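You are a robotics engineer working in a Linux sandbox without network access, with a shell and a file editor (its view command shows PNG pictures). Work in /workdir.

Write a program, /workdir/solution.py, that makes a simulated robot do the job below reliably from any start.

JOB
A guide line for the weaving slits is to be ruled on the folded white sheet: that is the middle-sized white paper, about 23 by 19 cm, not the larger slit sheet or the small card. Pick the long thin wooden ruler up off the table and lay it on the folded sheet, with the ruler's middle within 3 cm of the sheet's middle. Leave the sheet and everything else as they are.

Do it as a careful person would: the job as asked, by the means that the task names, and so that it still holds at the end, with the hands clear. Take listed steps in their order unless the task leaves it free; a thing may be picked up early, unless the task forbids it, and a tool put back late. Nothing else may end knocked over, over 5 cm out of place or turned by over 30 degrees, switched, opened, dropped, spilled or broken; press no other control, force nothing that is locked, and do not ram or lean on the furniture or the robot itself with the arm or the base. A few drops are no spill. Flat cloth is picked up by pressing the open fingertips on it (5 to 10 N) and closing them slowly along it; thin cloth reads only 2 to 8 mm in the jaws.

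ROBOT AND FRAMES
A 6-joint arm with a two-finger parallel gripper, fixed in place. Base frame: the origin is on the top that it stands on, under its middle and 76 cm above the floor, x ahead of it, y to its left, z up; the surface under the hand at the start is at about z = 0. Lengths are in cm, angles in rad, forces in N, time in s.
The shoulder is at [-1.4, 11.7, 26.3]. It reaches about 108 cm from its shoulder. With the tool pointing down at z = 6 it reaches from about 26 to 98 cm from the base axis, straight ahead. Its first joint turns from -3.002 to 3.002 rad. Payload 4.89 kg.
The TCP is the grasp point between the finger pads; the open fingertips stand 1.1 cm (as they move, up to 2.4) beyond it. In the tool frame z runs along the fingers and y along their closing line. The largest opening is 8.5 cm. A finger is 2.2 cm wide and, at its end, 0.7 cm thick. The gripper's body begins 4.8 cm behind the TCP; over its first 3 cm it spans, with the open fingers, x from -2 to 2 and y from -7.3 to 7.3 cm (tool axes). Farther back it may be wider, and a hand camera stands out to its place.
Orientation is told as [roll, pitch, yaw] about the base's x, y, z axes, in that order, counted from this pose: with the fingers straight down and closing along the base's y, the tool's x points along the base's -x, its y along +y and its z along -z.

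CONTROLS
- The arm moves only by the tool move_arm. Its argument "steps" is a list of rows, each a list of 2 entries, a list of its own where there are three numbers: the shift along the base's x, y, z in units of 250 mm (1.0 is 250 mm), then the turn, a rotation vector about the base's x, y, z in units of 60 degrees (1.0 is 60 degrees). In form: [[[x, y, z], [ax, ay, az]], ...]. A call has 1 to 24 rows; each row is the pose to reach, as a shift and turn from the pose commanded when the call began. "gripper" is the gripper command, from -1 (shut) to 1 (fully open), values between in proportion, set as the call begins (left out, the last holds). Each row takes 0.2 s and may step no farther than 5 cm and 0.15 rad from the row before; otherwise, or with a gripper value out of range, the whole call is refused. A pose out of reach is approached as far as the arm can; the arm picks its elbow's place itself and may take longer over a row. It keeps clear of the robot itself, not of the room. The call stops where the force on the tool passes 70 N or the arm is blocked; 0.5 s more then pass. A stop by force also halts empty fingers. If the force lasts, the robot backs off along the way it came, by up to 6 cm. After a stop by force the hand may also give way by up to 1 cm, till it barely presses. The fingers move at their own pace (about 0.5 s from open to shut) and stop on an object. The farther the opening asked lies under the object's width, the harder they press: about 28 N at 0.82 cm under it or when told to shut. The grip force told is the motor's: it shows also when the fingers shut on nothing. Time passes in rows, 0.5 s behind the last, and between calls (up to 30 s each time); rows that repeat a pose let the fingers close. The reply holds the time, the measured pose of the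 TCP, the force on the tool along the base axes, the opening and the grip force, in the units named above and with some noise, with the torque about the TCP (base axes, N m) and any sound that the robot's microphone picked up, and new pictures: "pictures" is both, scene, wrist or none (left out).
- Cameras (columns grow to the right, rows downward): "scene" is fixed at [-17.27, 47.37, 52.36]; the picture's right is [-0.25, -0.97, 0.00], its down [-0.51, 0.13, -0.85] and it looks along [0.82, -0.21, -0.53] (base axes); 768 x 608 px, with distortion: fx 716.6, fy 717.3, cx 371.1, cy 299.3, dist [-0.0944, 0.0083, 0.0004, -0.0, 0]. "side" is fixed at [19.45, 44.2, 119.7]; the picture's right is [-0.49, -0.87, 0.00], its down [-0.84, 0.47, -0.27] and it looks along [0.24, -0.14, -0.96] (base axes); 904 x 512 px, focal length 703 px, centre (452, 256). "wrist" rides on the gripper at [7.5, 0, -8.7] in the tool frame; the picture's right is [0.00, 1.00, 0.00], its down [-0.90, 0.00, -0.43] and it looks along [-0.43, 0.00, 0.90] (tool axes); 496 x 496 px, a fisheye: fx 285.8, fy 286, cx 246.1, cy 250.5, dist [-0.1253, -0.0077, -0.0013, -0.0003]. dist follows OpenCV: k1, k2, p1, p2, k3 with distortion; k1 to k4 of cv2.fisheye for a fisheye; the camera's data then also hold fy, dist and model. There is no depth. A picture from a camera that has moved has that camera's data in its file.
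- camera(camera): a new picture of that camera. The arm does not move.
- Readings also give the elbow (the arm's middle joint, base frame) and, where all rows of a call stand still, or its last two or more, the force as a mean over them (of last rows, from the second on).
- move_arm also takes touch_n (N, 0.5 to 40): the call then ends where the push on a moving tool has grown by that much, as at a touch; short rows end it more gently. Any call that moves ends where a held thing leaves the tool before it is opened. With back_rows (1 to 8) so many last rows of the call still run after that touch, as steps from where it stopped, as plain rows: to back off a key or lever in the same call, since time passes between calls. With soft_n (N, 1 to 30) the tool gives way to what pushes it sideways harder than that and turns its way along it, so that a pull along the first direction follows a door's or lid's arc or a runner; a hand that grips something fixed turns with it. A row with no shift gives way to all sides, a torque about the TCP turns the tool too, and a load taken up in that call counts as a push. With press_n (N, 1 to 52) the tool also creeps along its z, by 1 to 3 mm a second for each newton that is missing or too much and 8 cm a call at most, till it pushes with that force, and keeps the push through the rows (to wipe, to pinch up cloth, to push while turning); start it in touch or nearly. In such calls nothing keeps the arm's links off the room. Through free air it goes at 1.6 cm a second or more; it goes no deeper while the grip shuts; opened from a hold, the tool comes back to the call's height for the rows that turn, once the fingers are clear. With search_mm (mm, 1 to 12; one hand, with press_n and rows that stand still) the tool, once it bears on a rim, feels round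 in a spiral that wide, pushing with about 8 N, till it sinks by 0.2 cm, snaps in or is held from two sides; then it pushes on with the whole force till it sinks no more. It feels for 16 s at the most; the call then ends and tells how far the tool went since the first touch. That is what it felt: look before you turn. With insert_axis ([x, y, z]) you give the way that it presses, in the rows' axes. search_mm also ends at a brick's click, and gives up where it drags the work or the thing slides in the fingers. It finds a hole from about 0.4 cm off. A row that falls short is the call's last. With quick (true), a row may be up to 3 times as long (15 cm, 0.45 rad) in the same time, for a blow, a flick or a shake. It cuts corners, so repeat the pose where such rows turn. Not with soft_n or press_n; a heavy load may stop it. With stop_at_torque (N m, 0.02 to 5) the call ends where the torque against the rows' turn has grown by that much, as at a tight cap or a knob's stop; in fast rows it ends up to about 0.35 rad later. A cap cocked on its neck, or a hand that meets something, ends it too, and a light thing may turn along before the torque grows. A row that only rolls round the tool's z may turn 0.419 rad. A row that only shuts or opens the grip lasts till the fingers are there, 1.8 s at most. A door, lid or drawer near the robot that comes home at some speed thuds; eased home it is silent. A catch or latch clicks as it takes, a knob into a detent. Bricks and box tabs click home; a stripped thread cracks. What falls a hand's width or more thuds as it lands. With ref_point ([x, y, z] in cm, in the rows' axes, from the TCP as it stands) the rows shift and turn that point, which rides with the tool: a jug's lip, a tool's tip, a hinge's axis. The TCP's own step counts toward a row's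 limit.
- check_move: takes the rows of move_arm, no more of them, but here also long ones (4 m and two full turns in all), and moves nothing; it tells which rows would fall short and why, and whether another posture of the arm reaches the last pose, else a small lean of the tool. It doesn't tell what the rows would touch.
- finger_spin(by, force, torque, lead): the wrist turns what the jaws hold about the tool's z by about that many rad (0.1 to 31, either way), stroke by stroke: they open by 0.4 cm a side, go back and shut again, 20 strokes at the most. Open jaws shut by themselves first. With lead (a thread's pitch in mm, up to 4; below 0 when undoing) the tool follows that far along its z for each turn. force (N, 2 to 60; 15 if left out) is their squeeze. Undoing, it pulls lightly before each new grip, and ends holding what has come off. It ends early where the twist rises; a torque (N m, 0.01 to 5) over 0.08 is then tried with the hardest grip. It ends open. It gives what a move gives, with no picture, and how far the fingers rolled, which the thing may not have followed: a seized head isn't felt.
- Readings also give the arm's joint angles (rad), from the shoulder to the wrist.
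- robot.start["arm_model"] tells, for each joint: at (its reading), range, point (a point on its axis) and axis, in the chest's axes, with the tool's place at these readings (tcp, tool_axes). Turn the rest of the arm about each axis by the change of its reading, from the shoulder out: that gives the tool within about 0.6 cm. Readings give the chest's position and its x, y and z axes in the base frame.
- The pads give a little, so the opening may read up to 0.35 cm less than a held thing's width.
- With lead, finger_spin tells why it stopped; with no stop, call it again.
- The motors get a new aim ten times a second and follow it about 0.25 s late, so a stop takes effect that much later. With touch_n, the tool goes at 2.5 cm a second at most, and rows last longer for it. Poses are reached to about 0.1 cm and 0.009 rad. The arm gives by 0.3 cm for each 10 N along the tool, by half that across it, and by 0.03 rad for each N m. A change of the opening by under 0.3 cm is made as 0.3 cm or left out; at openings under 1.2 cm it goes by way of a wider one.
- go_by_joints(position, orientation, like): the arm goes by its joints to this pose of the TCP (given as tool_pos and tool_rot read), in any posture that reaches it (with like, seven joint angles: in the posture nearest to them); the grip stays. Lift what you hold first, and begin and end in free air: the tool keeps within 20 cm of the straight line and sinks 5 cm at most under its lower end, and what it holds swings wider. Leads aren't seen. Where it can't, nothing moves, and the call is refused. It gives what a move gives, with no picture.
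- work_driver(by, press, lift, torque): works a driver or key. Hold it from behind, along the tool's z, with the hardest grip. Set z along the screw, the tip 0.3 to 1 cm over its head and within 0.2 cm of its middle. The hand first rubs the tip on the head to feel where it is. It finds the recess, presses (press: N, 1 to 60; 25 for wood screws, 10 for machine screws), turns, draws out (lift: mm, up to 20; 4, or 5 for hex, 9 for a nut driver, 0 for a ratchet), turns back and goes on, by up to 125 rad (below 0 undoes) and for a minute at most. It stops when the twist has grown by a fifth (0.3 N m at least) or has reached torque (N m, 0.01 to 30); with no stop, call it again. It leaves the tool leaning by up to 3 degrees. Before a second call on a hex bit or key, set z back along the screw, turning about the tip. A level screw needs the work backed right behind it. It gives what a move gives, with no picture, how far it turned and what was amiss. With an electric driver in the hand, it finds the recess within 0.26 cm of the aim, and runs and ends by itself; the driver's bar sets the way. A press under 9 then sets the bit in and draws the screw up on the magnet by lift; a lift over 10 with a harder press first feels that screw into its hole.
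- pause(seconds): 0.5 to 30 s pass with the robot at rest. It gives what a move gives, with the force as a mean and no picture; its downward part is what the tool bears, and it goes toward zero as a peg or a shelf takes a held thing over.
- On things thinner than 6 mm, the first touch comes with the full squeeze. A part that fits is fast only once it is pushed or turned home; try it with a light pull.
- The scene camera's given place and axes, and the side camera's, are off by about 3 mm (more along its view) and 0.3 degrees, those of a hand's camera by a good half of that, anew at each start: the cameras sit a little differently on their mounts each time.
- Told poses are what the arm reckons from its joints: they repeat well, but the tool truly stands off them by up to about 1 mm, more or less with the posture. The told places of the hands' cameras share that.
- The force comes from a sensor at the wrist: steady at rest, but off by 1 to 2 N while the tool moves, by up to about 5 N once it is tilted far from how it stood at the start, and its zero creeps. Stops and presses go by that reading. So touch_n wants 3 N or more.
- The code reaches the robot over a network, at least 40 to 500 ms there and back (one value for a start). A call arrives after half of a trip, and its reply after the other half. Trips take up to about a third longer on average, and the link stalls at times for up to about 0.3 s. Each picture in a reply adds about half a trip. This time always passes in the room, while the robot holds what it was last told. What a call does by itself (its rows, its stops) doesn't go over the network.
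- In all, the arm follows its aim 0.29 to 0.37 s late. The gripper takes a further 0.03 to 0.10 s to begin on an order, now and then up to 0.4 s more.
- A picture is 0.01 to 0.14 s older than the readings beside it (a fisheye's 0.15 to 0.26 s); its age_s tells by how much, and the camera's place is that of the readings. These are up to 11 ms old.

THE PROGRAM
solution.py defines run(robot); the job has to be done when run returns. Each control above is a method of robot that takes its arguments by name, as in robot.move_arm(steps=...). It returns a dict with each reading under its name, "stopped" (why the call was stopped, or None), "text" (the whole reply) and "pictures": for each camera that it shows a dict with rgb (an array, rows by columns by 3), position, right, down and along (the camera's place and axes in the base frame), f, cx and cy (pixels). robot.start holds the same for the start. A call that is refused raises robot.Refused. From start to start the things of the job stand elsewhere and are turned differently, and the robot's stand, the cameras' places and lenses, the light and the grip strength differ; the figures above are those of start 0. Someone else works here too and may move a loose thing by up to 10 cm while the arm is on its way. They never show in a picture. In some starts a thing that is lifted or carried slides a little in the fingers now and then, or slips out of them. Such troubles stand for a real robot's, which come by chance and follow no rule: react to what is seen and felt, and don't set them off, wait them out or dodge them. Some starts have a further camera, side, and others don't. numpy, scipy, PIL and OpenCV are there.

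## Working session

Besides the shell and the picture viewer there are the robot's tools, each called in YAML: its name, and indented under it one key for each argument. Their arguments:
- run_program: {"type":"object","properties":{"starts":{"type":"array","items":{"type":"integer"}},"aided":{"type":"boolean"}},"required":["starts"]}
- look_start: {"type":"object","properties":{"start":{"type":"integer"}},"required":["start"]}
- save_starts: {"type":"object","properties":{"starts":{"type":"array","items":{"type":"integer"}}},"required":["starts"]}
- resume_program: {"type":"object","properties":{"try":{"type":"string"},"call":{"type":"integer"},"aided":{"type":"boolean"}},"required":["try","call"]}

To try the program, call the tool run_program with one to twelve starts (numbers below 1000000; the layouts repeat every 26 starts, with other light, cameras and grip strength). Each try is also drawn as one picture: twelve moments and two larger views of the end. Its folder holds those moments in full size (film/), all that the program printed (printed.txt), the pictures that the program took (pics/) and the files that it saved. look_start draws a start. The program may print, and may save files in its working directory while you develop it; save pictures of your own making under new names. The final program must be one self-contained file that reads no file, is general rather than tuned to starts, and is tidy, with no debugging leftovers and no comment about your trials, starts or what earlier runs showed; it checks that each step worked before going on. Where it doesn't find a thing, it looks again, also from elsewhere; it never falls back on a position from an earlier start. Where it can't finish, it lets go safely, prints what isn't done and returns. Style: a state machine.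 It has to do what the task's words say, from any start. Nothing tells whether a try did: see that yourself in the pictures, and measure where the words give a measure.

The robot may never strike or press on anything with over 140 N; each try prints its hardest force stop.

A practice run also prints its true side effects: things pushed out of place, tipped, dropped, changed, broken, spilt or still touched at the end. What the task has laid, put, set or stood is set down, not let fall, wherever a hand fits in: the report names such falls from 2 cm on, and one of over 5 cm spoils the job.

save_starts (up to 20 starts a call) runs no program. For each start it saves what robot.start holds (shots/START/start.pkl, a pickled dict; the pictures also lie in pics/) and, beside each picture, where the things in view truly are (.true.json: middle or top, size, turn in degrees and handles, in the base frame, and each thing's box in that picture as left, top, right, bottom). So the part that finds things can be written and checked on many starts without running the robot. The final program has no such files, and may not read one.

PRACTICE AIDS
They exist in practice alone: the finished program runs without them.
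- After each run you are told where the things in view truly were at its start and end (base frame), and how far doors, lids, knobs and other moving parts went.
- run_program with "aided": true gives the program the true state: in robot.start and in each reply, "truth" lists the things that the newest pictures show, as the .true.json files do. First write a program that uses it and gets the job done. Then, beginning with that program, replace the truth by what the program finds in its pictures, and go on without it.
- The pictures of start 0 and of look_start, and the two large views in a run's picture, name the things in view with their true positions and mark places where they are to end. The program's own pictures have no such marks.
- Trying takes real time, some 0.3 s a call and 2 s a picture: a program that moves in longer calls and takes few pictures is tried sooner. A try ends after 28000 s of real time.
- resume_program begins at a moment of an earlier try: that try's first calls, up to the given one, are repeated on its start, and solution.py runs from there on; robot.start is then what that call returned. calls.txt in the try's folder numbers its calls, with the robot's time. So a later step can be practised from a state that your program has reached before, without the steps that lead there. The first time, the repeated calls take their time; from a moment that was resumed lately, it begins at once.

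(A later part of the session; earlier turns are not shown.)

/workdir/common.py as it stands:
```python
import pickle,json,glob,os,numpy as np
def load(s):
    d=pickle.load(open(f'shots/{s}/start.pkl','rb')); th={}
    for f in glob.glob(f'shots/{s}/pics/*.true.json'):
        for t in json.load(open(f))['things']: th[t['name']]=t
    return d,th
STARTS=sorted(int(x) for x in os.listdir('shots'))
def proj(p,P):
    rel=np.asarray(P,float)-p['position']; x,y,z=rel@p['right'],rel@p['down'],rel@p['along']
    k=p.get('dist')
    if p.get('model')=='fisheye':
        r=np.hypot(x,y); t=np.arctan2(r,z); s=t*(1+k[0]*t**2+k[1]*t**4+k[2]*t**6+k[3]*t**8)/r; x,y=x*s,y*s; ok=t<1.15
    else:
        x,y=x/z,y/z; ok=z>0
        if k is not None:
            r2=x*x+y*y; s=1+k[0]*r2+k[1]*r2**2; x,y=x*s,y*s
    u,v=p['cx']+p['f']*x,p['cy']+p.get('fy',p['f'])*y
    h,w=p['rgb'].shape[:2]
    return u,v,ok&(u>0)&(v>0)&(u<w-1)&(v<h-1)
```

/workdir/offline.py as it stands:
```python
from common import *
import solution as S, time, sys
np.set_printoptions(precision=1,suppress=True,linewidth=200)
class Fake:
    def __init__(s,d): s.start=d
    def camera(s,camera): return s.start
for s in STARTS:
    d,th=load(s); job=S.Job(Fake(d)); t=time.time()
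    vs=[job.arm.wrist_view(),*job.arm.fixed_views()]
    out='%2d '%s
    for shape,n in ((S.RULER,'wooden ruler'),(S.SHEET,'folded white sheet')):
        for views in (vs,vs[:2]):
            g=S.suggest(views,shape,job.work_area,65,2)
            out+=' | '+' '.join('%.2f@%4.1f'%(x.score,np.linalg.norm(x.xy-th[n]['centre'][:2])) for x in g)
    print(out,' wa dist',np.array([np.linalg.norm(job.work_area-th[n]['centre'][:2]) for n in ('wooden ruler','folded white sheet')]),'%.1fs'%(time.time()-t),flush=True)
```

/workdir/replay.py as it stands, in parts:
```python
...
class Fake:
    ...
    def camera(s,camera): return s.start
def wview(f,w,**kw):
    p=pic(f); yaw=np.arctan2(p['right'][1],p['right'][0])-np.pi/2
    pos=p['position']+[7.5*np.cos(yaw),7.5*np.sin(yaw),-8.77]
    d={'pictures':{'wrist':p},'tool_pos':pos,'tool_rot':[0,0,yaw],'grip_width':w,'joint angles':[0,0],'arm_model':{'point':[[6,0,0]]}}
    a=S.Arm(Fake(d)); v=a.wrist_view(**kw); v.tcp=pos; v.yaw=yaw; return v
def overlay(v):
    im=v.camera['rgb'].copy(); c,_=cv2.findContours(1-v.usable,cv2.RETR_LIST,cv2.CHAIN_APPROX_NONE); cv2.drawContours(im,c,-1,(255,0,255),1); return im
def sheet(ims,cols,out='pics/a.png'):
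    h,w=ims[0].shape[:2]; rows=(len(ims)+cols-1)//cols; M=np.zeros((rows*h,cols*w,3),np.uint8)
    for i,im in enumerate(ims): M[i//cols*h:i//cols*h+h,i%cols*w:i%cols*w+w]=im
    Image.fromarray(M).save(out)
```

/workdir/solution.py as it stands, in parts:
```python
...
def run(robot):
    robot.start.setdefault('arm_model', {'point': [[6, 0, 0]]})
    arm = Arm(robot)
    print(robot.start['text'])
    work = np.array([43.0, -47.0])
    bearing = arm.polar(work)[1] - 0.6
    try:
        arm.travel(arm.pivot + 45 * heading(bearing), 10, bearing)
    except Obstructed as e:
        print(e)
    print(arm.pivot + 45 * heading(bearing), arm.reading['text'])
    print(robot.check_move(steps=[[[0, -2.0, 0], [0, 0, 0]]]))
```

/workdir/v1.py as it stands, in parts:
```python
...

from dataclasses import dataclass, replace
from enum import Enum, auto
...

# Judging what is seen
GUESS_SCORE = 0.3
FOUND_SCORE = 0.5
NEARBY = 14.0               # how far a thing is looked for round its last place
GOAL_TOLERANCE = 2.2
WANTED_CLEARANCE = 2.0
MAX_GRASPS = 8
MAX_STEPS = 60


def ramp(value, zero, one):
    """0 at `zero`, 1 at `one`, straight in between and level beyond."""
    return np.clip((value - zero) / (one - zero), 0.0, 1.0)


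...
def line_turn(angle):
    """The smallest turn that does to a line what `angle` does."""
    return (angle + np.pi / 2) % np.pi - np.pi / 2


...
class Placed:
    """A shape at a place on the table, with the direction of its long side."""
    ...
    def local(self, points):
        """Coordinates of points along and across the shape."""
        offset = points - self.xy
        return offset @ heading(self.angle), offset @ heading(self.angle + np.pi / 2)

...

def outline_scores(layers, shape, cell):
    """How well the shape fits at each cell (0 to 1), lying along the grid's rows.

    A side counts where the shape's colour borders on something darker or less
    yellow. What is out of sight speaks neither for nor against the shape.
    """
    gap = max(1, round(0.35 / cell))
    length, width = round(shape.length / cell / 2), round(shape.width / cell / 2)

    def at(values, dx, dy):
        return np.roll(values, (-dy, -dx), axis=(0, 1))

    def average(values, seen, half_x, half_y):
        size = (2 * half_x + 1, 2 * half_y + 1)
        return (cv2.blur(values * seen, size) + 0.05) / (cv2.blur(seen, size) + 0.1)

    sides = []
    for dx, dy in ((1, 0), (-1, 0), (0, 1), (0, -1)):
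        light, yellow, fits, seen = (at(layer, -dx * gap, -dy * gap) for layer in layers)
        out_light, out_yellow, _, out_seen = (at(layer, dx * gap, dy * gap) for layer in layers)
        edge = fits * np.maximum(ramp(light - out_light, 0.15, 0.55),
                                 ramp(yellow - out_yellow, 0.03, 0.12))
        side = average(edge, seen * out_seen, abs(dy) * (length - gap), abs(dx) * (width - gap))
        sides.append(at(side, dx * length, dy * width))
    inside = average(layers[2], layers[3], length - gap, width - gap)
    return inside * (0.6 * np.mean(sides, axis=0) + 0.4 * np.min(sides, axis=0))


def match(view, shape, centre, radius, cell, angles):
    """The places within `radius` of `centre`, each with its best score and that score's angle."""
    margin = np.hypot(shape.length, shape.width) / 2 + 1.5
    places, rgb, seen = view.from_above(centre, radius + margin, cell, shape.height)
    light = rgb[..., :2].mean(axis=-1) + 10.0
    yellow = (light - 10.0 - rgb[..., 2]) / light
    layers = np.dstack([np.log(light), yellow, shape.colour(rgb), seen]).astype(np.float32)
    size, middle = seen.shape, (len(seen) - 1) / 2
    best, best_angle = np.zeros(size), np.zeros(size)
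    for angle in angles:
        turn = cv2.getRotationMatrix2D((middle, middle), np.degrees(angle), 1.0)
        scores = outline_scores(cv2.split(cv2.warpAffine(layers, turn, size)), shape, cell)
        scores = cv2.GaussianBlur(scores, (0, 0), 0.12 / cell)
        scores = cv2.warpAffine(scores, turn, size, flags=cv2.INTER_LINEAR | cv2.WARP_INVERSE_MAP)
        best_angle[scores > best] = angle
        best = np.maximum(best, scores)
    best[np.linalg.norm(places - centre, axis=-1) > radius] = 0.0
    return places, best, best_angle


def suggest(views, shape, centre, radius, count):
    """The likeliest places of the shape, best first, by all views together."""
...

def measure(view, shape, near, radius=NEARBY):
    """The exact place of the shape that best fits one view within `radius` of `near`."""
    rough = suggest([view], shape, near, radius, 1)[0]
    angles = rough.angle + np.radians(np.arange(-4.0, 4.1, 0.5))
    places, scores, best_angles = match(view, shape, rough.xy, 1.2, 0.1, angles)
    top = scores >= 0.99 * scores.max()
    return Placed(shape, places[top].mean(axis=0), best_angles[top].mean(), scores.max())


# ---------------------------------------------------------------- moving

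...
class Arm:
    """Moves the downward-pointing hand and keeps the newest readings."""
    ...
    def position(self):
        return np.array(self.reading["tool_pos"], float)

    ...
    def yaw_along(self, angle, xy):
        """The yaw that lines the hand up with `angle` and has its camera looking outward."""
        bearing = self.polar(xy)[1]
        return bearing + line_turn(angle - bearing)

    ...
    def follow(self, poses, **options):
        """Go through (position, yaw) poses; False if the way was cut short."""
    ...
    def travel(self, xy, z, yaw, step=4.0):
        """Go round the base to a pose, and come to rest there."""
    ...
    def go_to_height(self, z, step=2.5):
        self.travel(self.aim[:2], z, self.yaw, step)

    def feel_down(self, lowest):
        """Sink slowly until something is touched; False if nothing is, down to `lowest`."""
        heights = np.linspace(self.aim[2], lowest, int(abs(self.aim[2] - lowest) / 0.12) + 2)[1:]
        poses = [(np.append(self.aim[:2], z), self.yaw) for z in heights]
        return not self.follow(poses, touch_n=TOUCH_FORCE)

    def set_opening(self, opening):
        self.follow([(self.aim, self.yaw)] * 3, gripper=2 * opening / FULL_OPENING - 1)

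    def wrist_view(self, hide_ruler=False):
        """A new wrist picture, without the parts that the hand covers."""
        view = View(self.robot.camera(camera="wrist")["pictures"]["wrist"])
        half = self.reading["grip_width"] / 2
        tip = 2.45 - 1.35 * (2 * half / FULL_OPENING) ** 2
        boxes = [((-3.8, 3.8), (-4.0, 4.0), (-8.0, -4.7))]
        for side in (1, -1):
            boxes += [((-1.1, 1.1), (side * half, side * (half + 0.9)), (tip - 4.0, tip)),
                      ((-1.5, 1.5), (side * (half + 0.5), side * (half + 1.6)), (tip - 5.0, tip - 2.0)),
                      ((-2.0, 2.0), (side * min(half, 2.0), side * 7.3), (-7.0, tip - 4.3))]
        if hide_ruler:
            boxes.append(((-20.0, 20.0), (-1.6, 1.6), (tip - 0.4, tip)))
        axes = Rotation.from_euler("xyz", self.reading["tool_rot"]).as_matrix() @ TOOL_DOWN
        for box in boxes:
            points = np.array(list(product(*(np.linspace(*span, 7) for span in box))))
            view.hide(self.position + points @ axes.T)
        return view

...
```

resume_program:
  try: "004_start11"
  call: 46

```text
start 11: the program ran to its end; ended at 64 s after 2 calls; force stops 0; side effects: none; picture: runs/005_start11/film.png
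truly, at the start (base frame, cm): wooden ruler middle [46.7, -36.8, 0.2], turned 135.0 degrees; folded white sheet middle [30.0, -67.3, 0.2], its own corners [[34.3, -79.1, 0.0], [17.0, -67.5, 0.0], [17.0, -67.3, 0.1], [34.6, -78.8, 0.1]], 52% lying open; red mechanical pencil middle [14.8, -57.8, 0.4], turned -21.0 degrees; slit weaving sheet middle [1.8, -44.2, 0.1], its own corners [[19.7, -41.6, 0.0], [5.3, -26.4, 0.0], [-16.2, -46.8, 0.0], [-1.8, -62.0, 0.0]], 100% lying open; pencil button middle [12.1, -64.3, 0.6], slid to -0.0 (shut 0.0, open 0.2); middle table drawer middle [44.5, -54.5, -10.0], slid to 0.0 (shut 0.0, open 32.0)
truly, at the end (base frame, cm): wooden ruler middle [45.2, -31.6, 0.2], turned 135.0 degrees; folded white sheet middle [30.0, -67.3, 0.2], its own corners [[34.3, -79.1, 0.0], [17.0, -67.5, 0.0], [17.0, -67.3, 0.1], [34.6, -78.8, 0.1]], 52% lying open; slit weaving sheet middle [1.8, -44.2, 0.1], its own corners [[19.7, -41.6, 0.0], [5.3, -26.4, 0.0], [-16.2, -46.8, 0.0], [-1.8, -62.0, 0.0]], 100% lying open; red mechanical pencil middle [14.8, -57.8, 0.4], turned -21.0 degrees; pencil button middle [12.1, -64.3, 0.6], slid to -0.0 (shut 0.0, open 0.2); glue stick cap middle [-8.5, -63.6, 7.6], turned 135.0 degrees; teal glue stick middle [-8.5, -63.6, 3.6], turned 135.0 degrees; teal glue stick knob middle [-8.5, -63.6, 0.7], turned to -0.0 degrees (shut 0.0, open 540.0); gift tag middle [-4.2, -70.0, 0.1], its own corners [[0.6, -67.9, 0.0], [-3.9, -64.7, 0.0], [-8.0, -70.6, 0.0], [-3.5, -73.8, 0.0]], 100% lying open; right table drawer middle [9.9, -19.8, -10.0], slid to 0.0 (shut 0.0, open 32.0); red paper strip middle [-11.5, -22.2, 0.0], its own corners [[-2.5, -29.5, 0.1], [-18.7, -13.1, 0.3], [-20.5, -14.9, 0.3], [-4.3,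 -31.3, 0.1]], 100% lying open; red paper strip middle [-17.0, -27.7, 0.0], its own corners [[-7.7, -34.6, 0.1], [-24.5, -18.9, 0.3], [-26.2, -20.8, 0.3], [-9.4, -36.4, 0.1]], 100% lying open; blue paper strip middle [-14.8, -24.3, 0.0], its own corners [[-6.0, -31.8, 0.1], [-21.8, -15.1, 0.3], [-23.6, -16.8, 0.3], [-7.9, -33.6, 0.1]], 100% lying open; blue paper strip middle [-9.5, -18.6, 0.0], its own corners [[-0.6, -26.0, 0.1], [-16.6, -9.5, 0.3], [-18.4, -11.3, 0.3], [-2.4, -27.8, 0.1]], 100% lying open; orange clamp grip middle [-0.2, -77.1, 0.9], turned to -0.0 degrees (shut 0.0, open 32.0); orange paper clamp middle [-0.8, -77.1, 0.6], turned 85.0 degrees
truly, parts that move: pencil button slides from 0 (shut) to 2 (open) mm: -0 at the start, -0 to -0 on the way, -0 at the end; middle table drawer slides from 0 (shut) to 320 (open) mm: 0 at the start, 0 to 0 on the way, 0 at the end; orange clamp grip turns from 0 (shut) to 32 (open) degrees: -0 at the start, -0 to -0 on the way, -0 at the end; right table drawer slides from 0 (shut) to 320 (open) mm: 0 at the start, 0 to 0 on the way, 0 at the end; teal glue stick knob turns from 0 (shut) to 540 (open) degrees: -0 at the start, -0 to -0 on the way, -0 at the end; punch lever turns from 0 (shut) to 13 (open) degrees: -0 at the start, -0 to -0 on the way, -0 at the end
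taken
[  9.00862323 -44.89931165] time_s: 63.4
tool_pos: [9.07, -44.9, 10.04]
tool_rot: [-0.001, 0.002, -1.501]
ft_force: [0.0, -0.1, -0.2]
ft_torque: [0.03, -0.02, 0.03]
grip_width: 4.51
gripper_force: 0.1
joint angles: [-1.803, 0.279, 0.0, 2.288, 2.566, 1.573, -0.302]
elbow: [3.99, -11.6, 67.2]
joints allow a turn about the tool's z of: [3.316, -2.618]
chest position: [-0.01, 0.0, 26.29]
chest axes: [[1.0, 0.0, 0.0], [0.0, 1.0, 0.0], [0.0, 0.0, 1.0]]
{'stopped': None, 'text': 'would fall short: row 1 (row 1: joint 3 at its end (1 is at the shoulder); short by 2.6 cm and 0.0 rad; no clear posture reaches the last pose from here; it does with the tool turned by [-0.524, -0.035, 0.0] rad about the base axes)', 'would fall short': 'row 1 (row 1: joint 3 at its end (1 is at the shoulder); short by 2.6 cm and 0.0 rad; no clear posture reaches the last pose from here; it does with the tool turned by [-0.524, -0.035, 0.0] rad about the base axes)', 'pictures': {}}
```

```bash
cd /workdir; W=$(python3 -c "
from common import *
d,th=load(11); s=d['pictures']['scene']; print((s['position']-s['along']*s['position'][2]/s['along'][2])[:2].tolist())"); echo $W; sed -i "s/work = np.array(\[43.0, -47.0\])/work = np.array($W)/; /check_move/d" solution.py; grep -n "not in the jaws\|DBG grip\|DBG carry\|DBG touch" runs/004_start15/printed.txt; grep -n -A1 "not in the jaws" runs/004_start15/printed.txt
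```

```text
[23.406087267525024, -41.889406294706724]
12:DBG touch [14.77 46.94  2.18] [0.0, 0.3, 2.0]
13:DBG grip [14.76 46.93  2.36] [-0.9, 0.1, 1.7] 3.0 32.1
14:The ruler is not in the jaws: looking for it again.
35:DBG touch [14.93 46.85  2.19] [0.3, 0.7, 1.8]
36:DBG grip [14.93 46.86  2.37] [0.0, -0.4, 1.1] 3.0 32.2
37:The ruler is not in the jaws: looking for it again.
14:The ruler is not in the jaws: looking for it again.
15-DBG inspect ruler [14.88 46.89] 89.30000000000001 0.6521824598312378
--
37:The ruler is not in the jaws: looking for it again.
38-DBG inspect ruler [20.38 50.67] 94.75000000000001 0.6120362877845764
```

resume_program:
  try: "004_start11"
  call: 46

```text
start 11: the program ran to its end; ended at 63 s after 1 calls; force stops 0; side effects: none; picture: runs/006_start11/film.png
truly, at the start (base frame, cm): wooden ruler middle [46.7, -36.8, 0.2], turned 135.0 degrees; folded white sheet middle [30.0, -67.3, 0.2], its own corners [[34.3, -79.1, 0.0], [17.0, -67.5, 0.0], [17.0, -67.3, 0.1], [34.6, -78.8, 0.1]], 52% lying open; red mechanical pencil middle [14.8, -57.8, 0.4], turned -21.0 degrees; slit weaving sheet middle [1.8, -44.2, 0.1], its own corners [[19.7, -41.6, 0.0], [5.3, -26.4, 0.0], [-16.2, -46.8, 0.0], [-1.8, -62.0, 0.0]], 100% lying open; pencil button middle [12.1, -64.3, 0.6], slid to -0.0 (shut 0.0, open 0.2); middle table drawer middle [44.5, -54.5, -10.0], slid to 0.0 (shut 0.0, open 32.0)
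truly, at the end (base frame, cm): wooden ruler middle [45.2, -31.6, 0.2], turned 135.0 degrees; folded white sheet middle [30.0, -67.3, 0.2], its own corners [[34.3, -79.1, 0.0], [17.0, -67.5, 0.0], [17.0, -67.3, 0.1], [34.6, -78.8, 0.1]], 52% lying open; glue stick cap middle [-8.5, -63.6, 7.6], turned 135.0 degrees; teal glue stick middle [-8.5, -63.6, 3.6], turned 135.0 degrees; teal glue stick knob middle [-8.5, -63.6, 0.7], turned to -0.0 degrees (shut 0.0, open 540.0); slit weaving sheet middle [1.8, -44.2, 0.1], its own corners [[19.7, -41.6, 0.0], [5.3, -26.4, 0.0], [-16.2, -46.8, 0.0], [-1.8, -62.0, 0.0]], 100% lying open; gift tag middle [-4.2, -70.0, 0.1], its own corners [[0.6, -67.9, 0.0], [-3.9, -64.7, 0.0], [-8.0, -70.6, 0.0], [-3.5, -73.8, 0.0]], 100% lying open; pencil button middle [12.1, -64.3, 0.6], slid to -0.0 (shut 0.0, open 0.2); red mechanical pencil middle [14.8, -57.8, 0.4], turned -21.0 degrees; punch lever middle [-21.7, -61.3, 4.7], turned to -0.0 degrees (shut 0.0, open 13.0); orange clamp grip middle [-0.2, -77.1, 0.9], turned to -0.0 degrees (shut 0.0, open 32.0); orange paper clamp middle [-0.8, -77.1, 0.6], turned 85.0 degrees; hole punch middle [-22.1, -61.7, 2.2], turned 135.0 degrees; bone folder middle [8.7, -79.3, 0.3], turned 147.0 degrees; orange colouring pencil middle [-17.2, -79.1, 9.0], turned 30.0 degrees; pen cap middle [3.6, -83.2, 0.6], turned 133.0 degrees
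truly, parts that move: pencil button slides from 0 (shut) to 2 (open) mm: -0 at the start, -0 to -0 on the way, -0 at the end; middle table drawer slides from 0 (shut) to 320 (open) mm: 0 at the start, 0 to 0 on the way, 0 at the end; orange clamp grip turns from 0 (shut) to 32 (open) degrees: -0 at the start, -0 to -0 on the way, -0 at the end; teal glue stick knob turns from 0 (shut) to 540 (open) degrees: -0 at the start, -0 to -0 on the way, -0 at the end; punch lever turns from 0 (shut) to 13 (open) degrees: -0 at the start, -0 to -0 on the way, -0 at the end
taken
a pose is out of reach
[ -3.21260191 -44.04688373] time_s: 63.0
tool_pos: [-0.37, -56.4, 10.03]
tool_rot: [0.002, -0.002, -1.422]
ft_force: [-0.3, -0.4, 0.0]
ft_torque: [0.07, -0.05, 0.01]
grip_width: 4.51
gripper_force: 0.0
joint angles: [-1.922, 0.48, 0.0, 1.953, 2.435, 1.569, -0.501]
elbow: [-0.08, -18.69, 63.99]
out of reach, approached as far as the arm can: row 10 (row 10: the arm would meet the robot's body; short by 2.8 cm and 0.07 rad)
joints allow a turn about the tool's z of: [3.491, -2.443]
chest position: [-0.01, 0.0, 26.29]
chest axes: [[1.0, 0.0, 0.0], [0.0, 1.0, 0.0], [0.0, 0.0, 1.0]]
```

```bash
cd /workdir; cp v1.py solution.py; cat >> solution.py <<'E'

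def run(robot):
    robot.start.setdefault('arm_model', {'point': [[6, 0, 0]]})
    arm = Arm(robot)
    for k in range(8):
        arm.follow([(arm.aim + [0, 0, 0.6], arm.yaw)], pictures='wrist')
        r = arm.reading
        print(r['tool_pos'], r['grip_width'], r['gripper_force'], r['stopped'], [(t['centre'], t['tilt'], t['foot_top_z']) for t in r['truth'] if t['name'] == 'wooden ruler'], r.get('sound'))
E
```

```text
(no output)
```

resume_program:
  try: "004_start15"
  call: 31
  aided: true

```text
start 15: the program ran to its end; ended at 53 s after 8 calls; force stops 0; side effects: none; picture: runs/007_start15/film.png
truly, at the start (base frame, cm): wooden ruler middle [14.6, 47.1, 0.2], turned -90.0 degrees; folded white sheet middle [26.4, 53.8, 0.2], its own corners [[31.7, 65.1, 0.0], [35.7, 44.7, 0.0], [35.6, 44.6, 0.1], [31.3, 65.2, 0.1]], 52% lying open; pencil button middle [37.0, 39.0, 0.6], slid to -0.0 (shut 0.0, open 0.2); red mechanical pencil middle [30.4, 36.3, 0.4], turned 114.0 degrees; glue stick cap middle [51.0, 24.0, 7.6], turned -90.0 degrees; teal glue stick middle [51.0, 24.0, 3.6], turned -90.0 degrees; gift tag middle [52.5, 31.5, 0.1], its own corners [[47.6, 33.4, 0.0], [48.6, 28.0, 0.0], [55.6, 29.2, 0.0], [54.7, 34.7, 0.0]], 100% lying open; orange clamp grip middle [54.7, 39.4, 0.9], turned to -0.0 degrees (shut 0.0, open 32.0); bone folder middle [50.0, 47.2, 0.3], turned -78.0 degrees; teal glue stick knob middle [51.0, 24.0, 0.7], turned to -0.0 degrees (shut 0.0, open 540.0); orange paper clamp middle [55.1, 38.9, 0.6], turned -140.0 degrees; slit weaving sheet middle [30.0, 17.5, 0.1], its own corners [[15.5, 28.4, 0.0], [14.9, 7.4, 0.0], [44.5, 6.6, 0.0], [45.1, 27.6, 0.0]], 100% lying open; pen cap middle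 [56.2, 46.4, 0.6], turned -92.0 degrees; pen cap middle [58.7, 45.7, 0.6], turned -97.0 degrees; red felt pen middle [55.8, 51.6, 0.6], turned -91.0 degrees; blue felt pen middle [58.8, 51.0, 0.6], turned -96.0 degrees
truly, at the end (base frame, cm): wooden ruler middle [14.7, 47.1, 0.2], turned -91.0 degrees; folded white sheet middle [26.4, 53.8, 0.2], its own corners [[31.7, 65.1, 0.0], [35.7, 44.7, 0.0], [35.6, 44.6, 0.1], [31.3, 65.2, 0.1]], 52% lying open; red mechanical pencil middle [30.4, 36.3, 0.4], turned 114.0 degrees; pencil button middle [37.0, 39.0, 0.6], slid to -0.0 (shut 0.0, open 0.2); slit weaving sheet middle [30.0, 17.5, 0.1], its own corners [[15.5, 28.4, 0.0], [14.9, 7.4, 0.0], [44.5, 6.6, 0.0], [45.1, 27.6, 0.0]], 100% lying open; artificial rose posy middle [40.6, 74.0, 2.1], turned -90.0 degrees; bone folder middle [50.0, 47.2, 0.3], turned -78.0 degrees; eraser middle [47.5, 62.0, 0.6], turned -110.0 degrees; purple paper offcut middle [29.5, 81.2, 0.1], its own corners [[27.1, 81.1, 0.1], [31.3, 79.6, 0.2], [31.9, 81.3, 0.2], [27.7, 82.8, 0.1]], 100% lying open; orange clamp grip middle [54.7, 39.4, 0.9], turned to -0.0 degrees (shut 0.0, open 32.0); gift tag middle [52.5, 31.5, 0.1], its own corners [[47.6, 33.4, 0.0], [48.6, 28.0, 0.0], [55.6, 29.2, 0.0], [54.7, 34.7, 0.0]], 100% lying open; orange paper clamp middle [55.1, 38.9, 0.6], turned -140.0 degrees; red felt pen middle [55.8, 51.6, 0.6], turned -91.0 degrees; pen cap middle [56.2, 46.4, 0.6], turned -92.0 degrees; glue stick cap middle [51.0, 24.0, 7.6], turned -90.0 degrees; teal glue stick middle [51.0, 24.0, 3.6], turned -90.0 degrees
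truly, parts that move: pencil button slides from 0 (shut) to 2 (open) mm: -0 at the start, -0 to -0 on the way, -0 at the end; orange clamp grip turns from 0 (shut) to 32 (open) degrees: -0 at the start, -0 to -0 on the way, -0 at the end; teal glue stick knob turns from 0 (shut) to 540 (open) degrees: -0 at the start, -0 to -0 on the way, -0 at the end
[14.76, 46.91, 3.0] 3.0 32.6 None [([14.7, 47.1, 0.8], 0, [0.5, 1.1])] None
[14.76, 46.94, 3.59] 2.0 0.1 None [([14.7, 47.1, 0.2], 0, [0.0, 0.4])] None
[14.76, 46.95, 3.59] 2.0 0.1 stopped in row 1: the held thing left the tool; the commanded pose is now the measured one [([14.7, 47.1, 0.2], 0, [0.0, 0.4])] None
[14.75, 46.94, 4.21] 2.0 0.0 None [([14.7, 47.1, 0.2], 0, [0.0, 0.4])] None
[14.77, 46.93, 4.82] 2.0 0.1 None [([14.7, 47.1, 0.2], 0, [0.0, 0.4])] None
[14.76, 46.89, 5.42] 2.0 0.0 None [([14.7, 47.1, 0.2], 0, [0.0, 0.4])] None
[14.74, 46.92, 5.98] 2.0 0.0 None [([14.7, 47.1, 0.2], 0, [0.0, 0.4])] None
[14.75, 46.89, 6.58] 2.0 0.2 None [([14.7, 47.1, 0.2], 0, [0.0, 0.4])] None
```

```bash
cd /workdir; cp v1.py solution.py; cat >> solution.py <<'E'

def run(robot):
    arm = Arm(robot)
    t = [t for t in robot.start['truth'] if t['name'] == 'wooden ruler'][0]
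    def show(tag):
        r = arm.reading
        print(tag, r['time_s'], r['tool_pos'][2], r['grip_width'], r['gripper_force'], [(t['centre'], t['foot_top_z']) for t in r.get('truth', []) if t['name'] == 'wooden ruler'])
    for opening in (2.0, 2.6, 0.0):
        for z in (10, 4):
            xy = np.array(t['centre'][:2])
            arm.set_opening(4.5)
            arm.travel(xy, z, arm.yaw_along(np.radians(t['yaw']), xy))
            t = [t for t in robot.camera(camera='wrist')['truth'] if t['name'] == 'wooden ruler'][0]
        arm.feel_down(1.2)
        arm.go_to_height(arm.position[2] + 0.22)
        arm.set_opening(opening)
        z = arm.position[2]
        show('grip %s' % opening)
        for k in range(4):
            arm.follow([(np.append(xy, z + 3), arm.yaw)] + [(np.append(xy + [0, 2 * (i % 2)], z + 3), arm.yaw) for i in range(20)], pictures='wrist')
            show('  held')
        arm.go_to_height(z + 0.1)
        arm.set_opening(4.5)
        arm.go_to_height(10)
        t = [t for t in robot.camera(camera='wrist')['truth'] if t['name'] == 'wooden ruler'][0]
E
```

```text
(no output)
```

run_program:
  starts: [17,15]
  aided: true

```text
start 17: the program ran to its end; ended at 116 s after 51 calls; force stops 0; side effects: none; picture: runs/008_start17/film.png
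truly, at the start (base frame, cm): wooden ruler middle [11.7, 82.5, 0.2], turned -90.0 degrees; folded white sheet middle [26.4, 58.8, 0.2], its own corners [[31.7, 70.1, 0.0], [35.7, 49.8, 0.0], [35.6, 49.6, 0.1], [31.3, 70.2, 0.1]], 52% lying open
truly, at the end (base frame, cm): wooden ruler middle [11.8, 88.5, 0.2], turned -90.0 degrees; folded white sheet middle [26.4, 58.8, 0.2], its own corners [[31.7, 70.1, 0.0], [35.7, 49.8, 0.0], [35.6, 49.6, 0.1], [31.3, 70.2, 0.1]], 52% lying open; green paper offcut middle [18.5, 87.5, 0.1], its own corners [[16.5, 90.4, 0.1], [19.5, 84.1, 0.2], [20.5, 84.6, 0.2], [17.6, 90.9, 0.1]], 100% lying open; pink paper offcut middle [23.5, 88.5, 0.1], its own corners [[24.1, 91.3, 0.1], [21.3, 86.6, 0.1], [23.0, 85.6, 0.1], [25.7, 90.4, 0.1]], 100% lying open; pink woven strip middle [22.5, 101.5, 0.0], its own corners [[20.4, 109.5, 0.0], [22.1, 93.3, 0.0], [24.6, 93.6, 0.0], [22.9, 109.7, 0.0]], 100% lying open; purple paper offcut middle [29.5, 86.2, 0.1], its own corners [[27.1, 86.1, 0.1], [31.3, 84.6, 0.2], [31.9, 86.3, 0.2], [27.7, 87.8, 0.1]], 100% lying open; orange woven strip middle [25.5, 101.8, 0.1], its own corners [[23.4, 110.0, 0.1], [25.1, 93.5, 0.1], [27.6, 93.7, 0.1], [25.9, 110.2, 0.1]], 100% lying open; woven paper mat middle [27.0, 102.0, 0.1], its own corners [[17.8, 108.6, 0.0], [19.3, 93.7, 0.0], [36.2, 95.4, 0.0], [34.7, 110.4, 0.0]], 100% lying open; purple woven strip middle [28.5, 102.2, 0.1], its own corners [[26.4, 110.1, 0.0], [28.1, 94.0, 0.0], [30.6, 94.2, 0.0], [28.9, 110.3, 0.0]], 100% lying open; white woven strip middle [31.5, 102.5, 0.1], its own corners [[29.4, 110.6, 0.1], [31.1, 94.1, 0.1], [33.6, 94.4, 0.0], [31.8, 110.9, 0.0]], 100% lying open; left table drawer middle [7.0, 109.0, -10.0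], slid to -0.0 (shut 0.0, open 32.0); artificial rose posy middle [40.6, 79.0, 2.1], turned -90.0 degrees; middle table drawer middle [7.0, 60.0, -10.0], slid to 0.0 (shut 0.0, open 32.0); lamp head middle [23.4, 95.7, 44.8], turned to 0.0 degrees (shut 0.0, open 45.0); yellow sheet middle [50.0, 101.0, 0.0], its own corners [[43.4, 112.0, 0.0], [41.9, 91.0, 0.0], [56.6, 90.0, 0.0], [58.1, 111.0, 0.0]], 100% lying open; pink sheet middle [37.0, 121.0, 0.0], its own corners [[29.0, 127.7, 0.0], [30.3, 113.0, 0.0], [45.0, 114.3, 0.0], [43.7, 129.0, 0.0]], 100% lying open
truly, parts that move: middle table drawer slides from 0 (shut) to 320 (open) mm: 0 at the start, 0 to 0 on the way, 0 at the end; left table drawer slides from 0 (shut) to 320 (open) mm: -0 at the start, -0 to -0 on the way, -0 at the end; lamp head turns from 0 (shut) to 45 (open) degrees: 0 at the start, 0 to 0 on the way, 0 at the end
grip 2.0 15.5 2.37 3.0 29.9 [([11.8, 82.5, 0.2], [0.0, 0.4])]
  held 20.4 5.35 3.0 29.4 [([11.7, 84.5, 3.2], [3.0, 3.4])]
  held 25.4 5.34 3.0 29.9 [([11.8, 84.5, 3.2], [3.0, 3.4])]
  held 30.4 5.36 3.0 29.1 [([11.7, 84.4, 3.2], [3.0, 3.4])]
  held 35.4 5.32 3.0 29.5 [([11.7, 84.5, 3.2], [2.9, 3.4])]
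grip 2.6 53.0 2.37 3.0 17.0 [([11.9, 84.5, 0.2], [0.0, 0.4])]
  held 57.9 5.31 3.0 17.2 [([11.8, 86.5, 3.2], [3.0, 3.4])]
  held 63.1 5.31 3.0 17.0 [([11.8, 86.5, 3.2], [3.0, 3.4])]
  held 68.2 5.28 3.0 17.2 [([11.8, 86.5, 3.1], [2.9, 3.3])]
  held 73.2 5.3 3.0 17.6 [([11.8, 86.5, 3.2], [2.9, 3.4])]
grip 0.0 90.7 2.37 3.0 34.9 [([11.8, 86.5, 0.2], [0.0, 0.4])]
  held 95.7 5.39 3.0 34.8 [([11.9, 88.5, 3.2], [3.0, 3.4])]
  held 100.7 5.36 3.0 35.0 [([11.8, 88.5, 3.2], [3.0, 3.4])]
  held 105.7 5.39 3.0 34.8 [([11.8, 88.5, 3.2], [3.0, 3.4])]
  held 110.7 5.33 3.0 35.3 [([11.8, 88.5, 3.2], [2.9, 3.4])]

start 15: the program ran to its end; ended at 120 s after 51 calls; force stops 0; side effects: none; picture: runs/008_start15/film.png
truly, at the start (base frame, cm): wooden ruler middle [14.6, 47.1, 0.2], turned -90.0 degrees; folded white sheet middle [26.4, 53.8, 0.2], its own corners [[31.7, 65.1, 0.0], [35.7, 44.7, 0.0], [35.6, 44.6, 0.1], [31.3, 65.2, 0.1]], 52% lying open; pencil button middle [37.0, 39.0, 0.6], slid to -0.0 (shut 0.0, open 0.2); red mechanical pencil middle [30.4, 36.3, 0.4], turned 114.0 degrees; glue stick cap middle [51.0, 24.0, 7.6], turned -90.0 degrees; teal glue stick middle [51.0, 24.0, 3.6], turned -90.0 degrees; gift tag middle [52.5, 31.5, 0.1], its own corners [[47.6, 33.4, 0.0], [48.6, 28.0, 0.0], [55.6, 29.2, 0.0], [54.7, 34.7, 0.0]], 100% lying open; orange clamp grip middle [54.7, 39.4, 0.9], turned to -0.0 degrees (shut 0.0, open 32.0); bone folder middle [50.0, 47.2, 0.3], turned -78.0 degrees; teal glue stick knob middle [51.0, 24.0, 0.7], turned to -0.0 degrees (shut 0.0, open 540.0); orange paper clamp middle [55.1, 38.9, 0.6], turned -140.0 degrees; slit weaving sheet middle [30.0, 17.5, 0.1], its own corners [[15.5, 28.4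, 0.0], [14.9, 7.4, 0.0], [44.5, 6.6, 0.0], [45.1, 27.6, 0.0]], 100% lying open; pen cap middle [56.2, 46.4, 0.6], turned -92.0 degrees; pen cap middle [58.7, 45.7, 0.6], turned -97.0 degrees; red felt pen middle [55.8, 51.6, 0.6], turned -91.0 degrees; blue felt pen middle [58.8, 51.0, 0.6], turned -96.0 degrees
truly, at the end (base frame, cm): wooden ruler middle [15.6, 52.1, 0.2], turned -90.0 degrees; folded white sheet middle [26.4, 53.8, 0.2], its own corners [[31.7, 65.1, 0.0], [35.7, 44.7, 0.0], [35.6, 44.6, 0.1], [31.4, 65.2, 0.1]], 53% lying open; red mechanical pencil middle [30.4, 36.3, 0.4], turned 114.0 degrees; pencil button middle [37.0, 39.0, 0.6], slid to -0.0 (shut 0.0, open 0.2); artificial rose posy middle [40.6, 74.0, 2.1], turned -90.0 degrees; purple paper offcut middle [29.5, 81.2, 0.1], its own corners [[27.1, 81.1, 0.1], [31.3, 79.6, 0.2], [31.9, 81.3, 0.2], [27.7, 82.8, 0.1]], 100% lying open; eraser middle [47.5, 62.0, 0.6], turned -110.0 degrees; bone folder middle [50.0, 47.2, 0.3], turned -78.0 degrees; slit weaving sheet middle [30.0, 17.5, 0.1], its own corners [[15.5, 28.4, 0.0], [14.9, 7.4, 0.0], [44.5, 6.6, 0.0], [45.1, 27.6, 0.0]], 100% lying open; red felt pen middle [55.8, 51.6, 0.6], turned -91.0 degrees; orange clamp grip middle [54.7, 39.4, 0.9], turned to -0.0 degrees (shut 0.0, open 32.0); pen cap middle [56.2, 46.4, 0.6], turned -92.0 degrees; orange paper clamp middle [55.1, 38.9, 0.6], turned -140.0 degrees; gift tag middle [52.5, 31.5, 0.1], its own corners [[47.6, 33.4, 0.0], [48.6, 28.0, 0.0], [55.6, 29.2, 0.0], [54.7, 34.7, 0.0]], 100% lying open
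truly, parts that move: pencil button slides from 0 (shut) to 2 (open) mm: -0 at the start, -0 to -0 on the way, -0 at the end; orange clamp grip turns from 0 (shut) to 32 (open) degrees: -0 at the start, -0 to -0 on the way, -0 at the end; teal glue stick knob turns from 0 (shut) to 540 (open) degrees: -0 at the start, -0 to -0 on the way, -0 at the end
grip 2.0 16.9 2.39 3.0 32.3 [([14.5, 47.1, 0.2], [0.0, 0.4])]
  held 22.0 5.41 3.0 32.4 [([14.6, 49.1, 3.2], [3.0, 3.5])]
  held 27.3 5.39 3.0 32.1 [([14.5, 49.0, 3.2], [3.0, 3.4])]
  held 32.5 5.41 3.0 32.0 [([14.5, 49.1, 3.2], [3.0, 3.5])]
  held 37.7 5.4 3.0 32.5 [([14.6, 49.1, 3.2], [3.0, 3.5])]
grip 2.6 57.4 2.4 3.0 17.6 [([14.6, 49.1, 0.2], [0.0, 0.4])]
  held 59.1 5.42 2.64 0.0 [([14.5, 50.6, 0.2], [0.0, 0.4])]
  held 64.3 5.38 2.64 0.0 [([14.5, 50.6, 0.2], [0.0, 0.4])]
  held 69.6 5.38 2.64 0.0 [([14.5, 50.6, 0.2], [0.0, 0.4])]
  held 74.8 5.37 2.64 0.0 [([14.5, 50.6, 0.2], [0.0, 0.4])]
grip 0.0 95.4 2.37 3.0 36.8 [([14.4, 50.6, 0.2], [0.0, 0.4])]
  held 100.6 5.34 3.0 36.9 [([14.4, 52.6, 3.2], [3.0, 3.4])]
  held 105.8 5.29 3.0 37.5 [([14.4, 52.6, 3.1], [2.9, 3.3])]
  held 111.1 5.35 3.0 36.2 [([14.4, 52.6, 3.2], [3.0, 3.4])]
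  held 114.1 5.34 0.0 28.4 [([14.4, 52.1, 0.2], [0.0, 0.4])]
```

```bash
cd /workdir; cp v1.py solution.py; python3 - <<'E'
s=open('solution.py').read()
def rep(a,b):
    global s
    assert s.count(a)==1,(s.count(a),a)
    s=s.replace(a,b)
def between(a,b,new):
    global s
    i=s.index(a); j=s.index(b,i); s=s[:i]+new+s[j:]

rep("from dataclasses import dataclass, replace","from dataclasses import dataclass")
between("# Judging what is seen","def ramp",'''# Judging what is seen
GUESS_SCORE = 0.45          # worth a closer look
FOUND_SCORE = 0.58          # taken for the thing
NEARBY = 14.0               # how far a thing is looked for round its last place
GOAL_TOLERANCE = 2.2
WANTED_CLEARANCE = 2.0
MAX_GRASPS = 12
MAX_STEPS = 80


''')
between("def outline_scores","def match",'''def outline_scores(layers, shape, cell):
    """How well the shape fits at each cell (0 to 1), lying along the grid's rows.

    A side counts in full where the shape's colour borders on something darker.
    It counts in part where it borders on something less yellow (paper) or, if
    it is a long side, on wood (the desk's edging). What is out of sight counts
    for little.
    """
    gap = max(1, round(0.35 / cell))
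    length, width = round(shape.length / cell / 2), round(shape.width / cell / 2)

    def at(values, dx, dy):
        return np.roll(values, (-dy, -dx), axis=(0, 1))

    def average(values, seen, half_x, half_y):
        size = (2 * half_x + 1, 2 * half_y + 1)
        return (cv2.blur(values * seen, size) + 0.02) / (cv2.blur(seen, size) + 0.05)

    sides = []
    for dx, dy in ((1, 0), (-1, 0), (0, 1), (0, -1)):
        light, yellow, fits, seen = (at(layer, -dx * gap, -dy * gap) for layer in layers)
        out_light, out_yellow, out_fits, out_seen = (at(layer, dx * gap, dy * gap) for layer in layers)
        faint = np.maximum(ramp(yellow - out_yellow, 0.03, 0.1),
                           abs(dy) * out_fits * ramp(out_yellow, 0.08, 0.16))
        edge = fits * np.maximum(ramp(light - out_light, 0.2, 0.6), 0.65 * faint)
        side = average(edge, seen * out_seen, abs(dy) * (length - gap), abs(dx) * (width - gap))
        sides.append(at(side, dx * length, dy * width))
    inside = average(layers[2], layers[3], length - gap, width - gap)
    return inside * (0.6 * np.mean(sides, axis=0) + 0.4 * np.min(sides, axis=0))


''')
between("def measure","# ---------------------------------------------------------------- moving",'''def refine(view, rough):
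    """The exact place, close to a rough one, where the shape fits a view best."""
    angles = rough.angle + np.radians(np.arange(-4.0, 4.1, 0.5))
    places, scores, best_angles = match(view, rough.shape, rough.xy, 1.2, 0.1, angles)
    top = scores >= 0.99 * scores.max()
    return Placed(rough.shape, places[top].mean(axis=0), best_angles[top].mean(), scores.max())


def measure(view, shape, near):
    """The exact place of the shape that fits a view best, anywhere round `near`."""
    return refine(view, suggest([view], shape, near, NEARBY, 1)[0])


''')
rep("boxes = [((-3.8, 3.8), (-4.0, 4.0), (-8.0, -4.7))]","boxes = [((-2.0, 2.0), (-4.0, 4.0), (-8.0, -4.7))]")
rep("""                      ((-2.0, 2.0), (side * min(half, 2.0), side * 7.3), (-7.0, tip - 4.3))]""",
"""                      ((-2.0, 2.0), (side * half, side * (half + 3.2)), (-7.0, tip - 4.3)),
                      ((-2.0, 2.0), (side * 1.5, side * 7.3), (-7.0, -4.4))]""")
open('solution.py','w').write(s)
E
cat > offline2.py <<'E'
from replay import *
np.set_printoptions(precision=2,suppress=True)
L=[('004_start4',12,8.5,(37.3,50.6),45),('004_start11',15,4.5,(45.2,-31.6),135),('004_start11',19,4.5,(45.2,-31.6),135),('004_start11',21,4.5,(45.2,-31.6),135),('004_start15',11,8.5,(14.6,47.1),90),('004_start15',16,4.5,(14.6,47.1),90),('004_start6',11,8.5,(12.4,49.6),90),('004_start6',16,4.5,(12.4,49.6),90),('004_start6',34,3.7,(26.6,53.9),101),('003_start0',47,4,(63.8,26.6),57)]
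ims=[]
for r,n,w,c,a in L:
    v=wview(f'runs/{r}/pics/{n:03d}_wrist.png',w); T=S.Placed(S.RULER,np.array(c),np.radians(a))
    m=S.measure(v,S.RULER,T.xy); f=S.refine(v,T)
    print(r,n,'z %.1f'%v.tcp[2],np.array(T.local(m.xy)),'%.1f %.2f'%(np.degrees(S.line_turn(m.angle-T.angle)),m.score),'| refine',np.array(T.local(f.xy)),'%.1f %.2f'%(np.degrees(S.line_turn(f.angle-T.angle)),f.score))
    ims.append(overlay(v))
v=wview('runs/004_start6/pics/024_wrist.png',3.0,hide_ruler=True); print(S.measure(v,S.SHEET,np.array([26.4,53.8]))); 
sheet([ims[0],ims[7],overlay(v),ims[8]],4)
E
python3 offline2.py; python3 offline.py | cut -c1-110
```

```text
004_start4 12 z 9.9 [-0.23 -0.17] 0.0 0.58 | refine [-0.23 -0.17] 0.0 0.58
004_start11 15 z 4.0 [ 9.86 -0.05] -0.3 0.51 | refine [-0.06 -0.  ] -0.3 0.49
004_start11 19 z 10.0 [-0.07  0.02] -0.5 0.56 | refine [-0.07  0.02] -0.5 0.56
004_start11 21 z 10.0 [0.14 0.05] 0.0 0.57 | refine [0.14 0.05] 0.0 0.57
004_start15 11 z 10.0 [-0.2 -0.2] 0.0 0.63 | refine [-0.2 -0.2] 0.0 0.63
004_start15 16 z 4.0 [-8.7  -0.15] -0.2 0.53 | refine [-0.6 -0.2] -0.0 0.53
004_start6 11 z 10.0 [ 0.27 -0.17] 0.0 0.63 | refine [ 0.27 -0.17] 0.0 0.63
004_start6 16 z 4.0 [-7.78 -0.15] -0.2 0.54 | refine [ 0.33 -0.23] -0.7 0.55
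004_start6 34 z 22.0 [ 0.26 -0.25] -0.5 0.62 | refine [ 0.26 -0.25] -0.5 0.62
003_start0 47 z 16.9 [-0.03 -0.14] -0.5 0.63 | refine [-0.03 -0.14] -0.5 0.63
Placed(shape=Shape(name='folded sheet', length=21.0, width=15.0, height=0.3, colour=<function looks_like_paper at 0x7fc613aa7e20>), xy=array([26.4 , 53.75]), angle=np.float64(1.7715091907742446), score=np.float64(0.5543044209480286))
 0  | 0.92@ 0.1 0.47@44.2 | 0.92@ 0.1 0.47@44.2 | 0.74@ 0.5 0.39@36.5 | 0.74@ 0.5 0.39@36.5  wa dist [29.   0.
 1  | 0.94@ 0.1 0.56@42.7 | 0.94@ 0.1 0.56@42.7 | 0.85@ 0.4 0.51@36.2 | 0.70@ 0.3 0.51@36.2  wa dist [29.1 13.
 2  | 0.90@ 0.5 0.65@48.7 | 0.87@ 0.3 0.65@48.7 | 0.72@ 0.4 0.55@36.7 | 0.72@ 0.4 0.55@36.7  wa dist [ 5.7 37.
 3  | 0.93@ 0.3 0.52@16.6 | 0.93@ 0.3 0.52@16.6 | 0.85@ 0.4 0.39@35.9 | 0.71@ 0.6 0.39@35.9  wa dist [32.4 10.
 4  | 0.74@ 0.5 0.61@18.0 | 0.74@ 0.5 0.61@18.0 | 0.85@ 0.2 0.44@38.0 | 0.85@ 0.2 0.42@35.4  wa dist [18.8 30.
 5  | 0.94@ 0.2 0.44@52.2 | 0.94@ 0.7 0.44@52.2 | 0.92@ 0.3 0.50@35.8 | 0.80@ 0.5 0.50@32.6  wa dist [11.7 27.
 6  | 0.94@ 0.2 0.54@58.4 | 0.94@ 0.2 0.49@52.7 | 0.80@ 0.4 0.44@36.1 | 0.80@ 0.4 0.44@36.1  wa dist [12.9 18.
 7  | 0.94@ 0.1 0.49@30.9 | 0.94@ 0.1 0.50@72.0 | 0.69@ 0.4 0.43@38.2 | 0.69@ 0.4 0.43@38.2  wa dist [25.6 24.
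 8  | 0.94@ 0.3 0.54@48.1 | 0.94@ 0.3 0.47@41.1 | 0.81@ 0.2 0.43@35.8 | 0.73@ 0.6 0.43@37.5  wa dist [26.7  3.
 9  | 0.94@ 0.2 0.52@55.7 | 0.94@ 0.3 0.52@64.3 | 0.86@ 0.4 0.44@36.1 | 0.78@ 0.5 0.43@37.3  wa dist [25.4  8.
10  | 0.94@ 0.1 0.52@55.4 | 0.94@ 0.6 0.53@69.5 | 0.86@ 0.4 0.43@36.4 | 0.78@ 0.8 0.35@36.9  wa dist [10.9 23.
11  | 0.87@ 0.7 0.51@45.9 | 0.83@ 0.3 0.50@45.0 | 0.83@ 0.4 0.43@37.7 | 0.67@ 0.6 0.41@36.2  wa dist [23.8 26.
13  | 0.94@ 0.3 0.52@29.2 | 0.94@ 0.3 0.53@28.1 | 0.87@ 0.2 0.43@36.3 | 0.83@ 0.7 0.43@38.2  wa dist [16.4 25.
14  | 0.84@ 0.7 0.48@71.3 | 0.84@ 0.7 0.48@67.1 | 0.84@ 0.6 0.39@38.2 | 0.84@ 0.6 0.39@38.2  wa dist [21.2 27.
15  | 0.94@ 0.4 0.51@50.6 | 0.94@ 0.4 0.51@50.6 | 0.73@ 0.5 0.43@38.3 | 0.79@ 1.0 0.43@37.7  wa dist [20.4 32.
16  | 0.94@ 0.4 0.45@58.7 | 0.94@ 0.4 0.45@58.7 | 0.84@ 0.4 0.43@38.0 | 0.82@ 0.6 0.43@38.0  wa dist [28.4 22.
17  | 0.94@ 0.9 0.48@68.2 | 0.94@ 0.9 0.44@76.9 | 0.86@ 0.7 0.44@36.6 | 0.75@ 0.9 0.44@36.6  wa dist [34.8  6.
18  | 0.94@ 0.3 0.55@55.0 | 0.94@ 0.7 0.55@55.0 | 0.84@ 0.3 0.44@36.5 | 0.77@ 0.7 0.44@36.5  wa dist [22.4 11.
19  | 0.85@ 0.6 0.45@29.4 | 0.84@ 0.5 0.46@30.4 | 0.79@ 0.9 0.39@37.1 | 0.79@ 0.9 0.42@38.6  wa dist [36.5 13.
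20  | 0.94@ 1.0 0.46@47.4 | 0.94@ 1.0 0.45@53.0 | 0.83@ 0.8 0.39@36.4 | 0.83@ 0.8 0.39@36.4  wa dist [22.9 36.
21  | 0.94@ 0.0 0.43@33.3 | 0.94@ 0.7 0.43@33.3 | 0.84@ 0.4 0.43@36.0 | 0.73@ 0.4 0.43@37.2  wa dist [24.8 22.
22  | 0.94@ 0.1 0.45@61.0 | 0.94@ 0.1 0.45@61.0 | 0.72@ 1.0 0.43@36.2 | 0.71@ 0.3 0.43@36.2  wa dist [14.  37.
23  | 0.94@ 0.2 0.48@67.7 | 0.94@ 0.2 0.48@67.7 | 0.84@ 0.6 0.44@38.1 | 0.77@ 0.6 0.44@38.1  wa dist [29.9  7.
24  | 0.94@ 0.0 0.61@47.8 | 0.94@ 0.5 0.61@47.8 | 0.87@ 0.6 0.43@38.5 | 0.87@ 1.0 0.41@38.7  wa dist [16.8 24.
25  | 0.94@ 0.5 0.49@56.5 | 0.94@ 0.7 0.49@56.5 | 0.86@ 0.4 0.43@38.0 | 0.70@ 0.9 0.43@37.9  wa dist [18.9 21.
```

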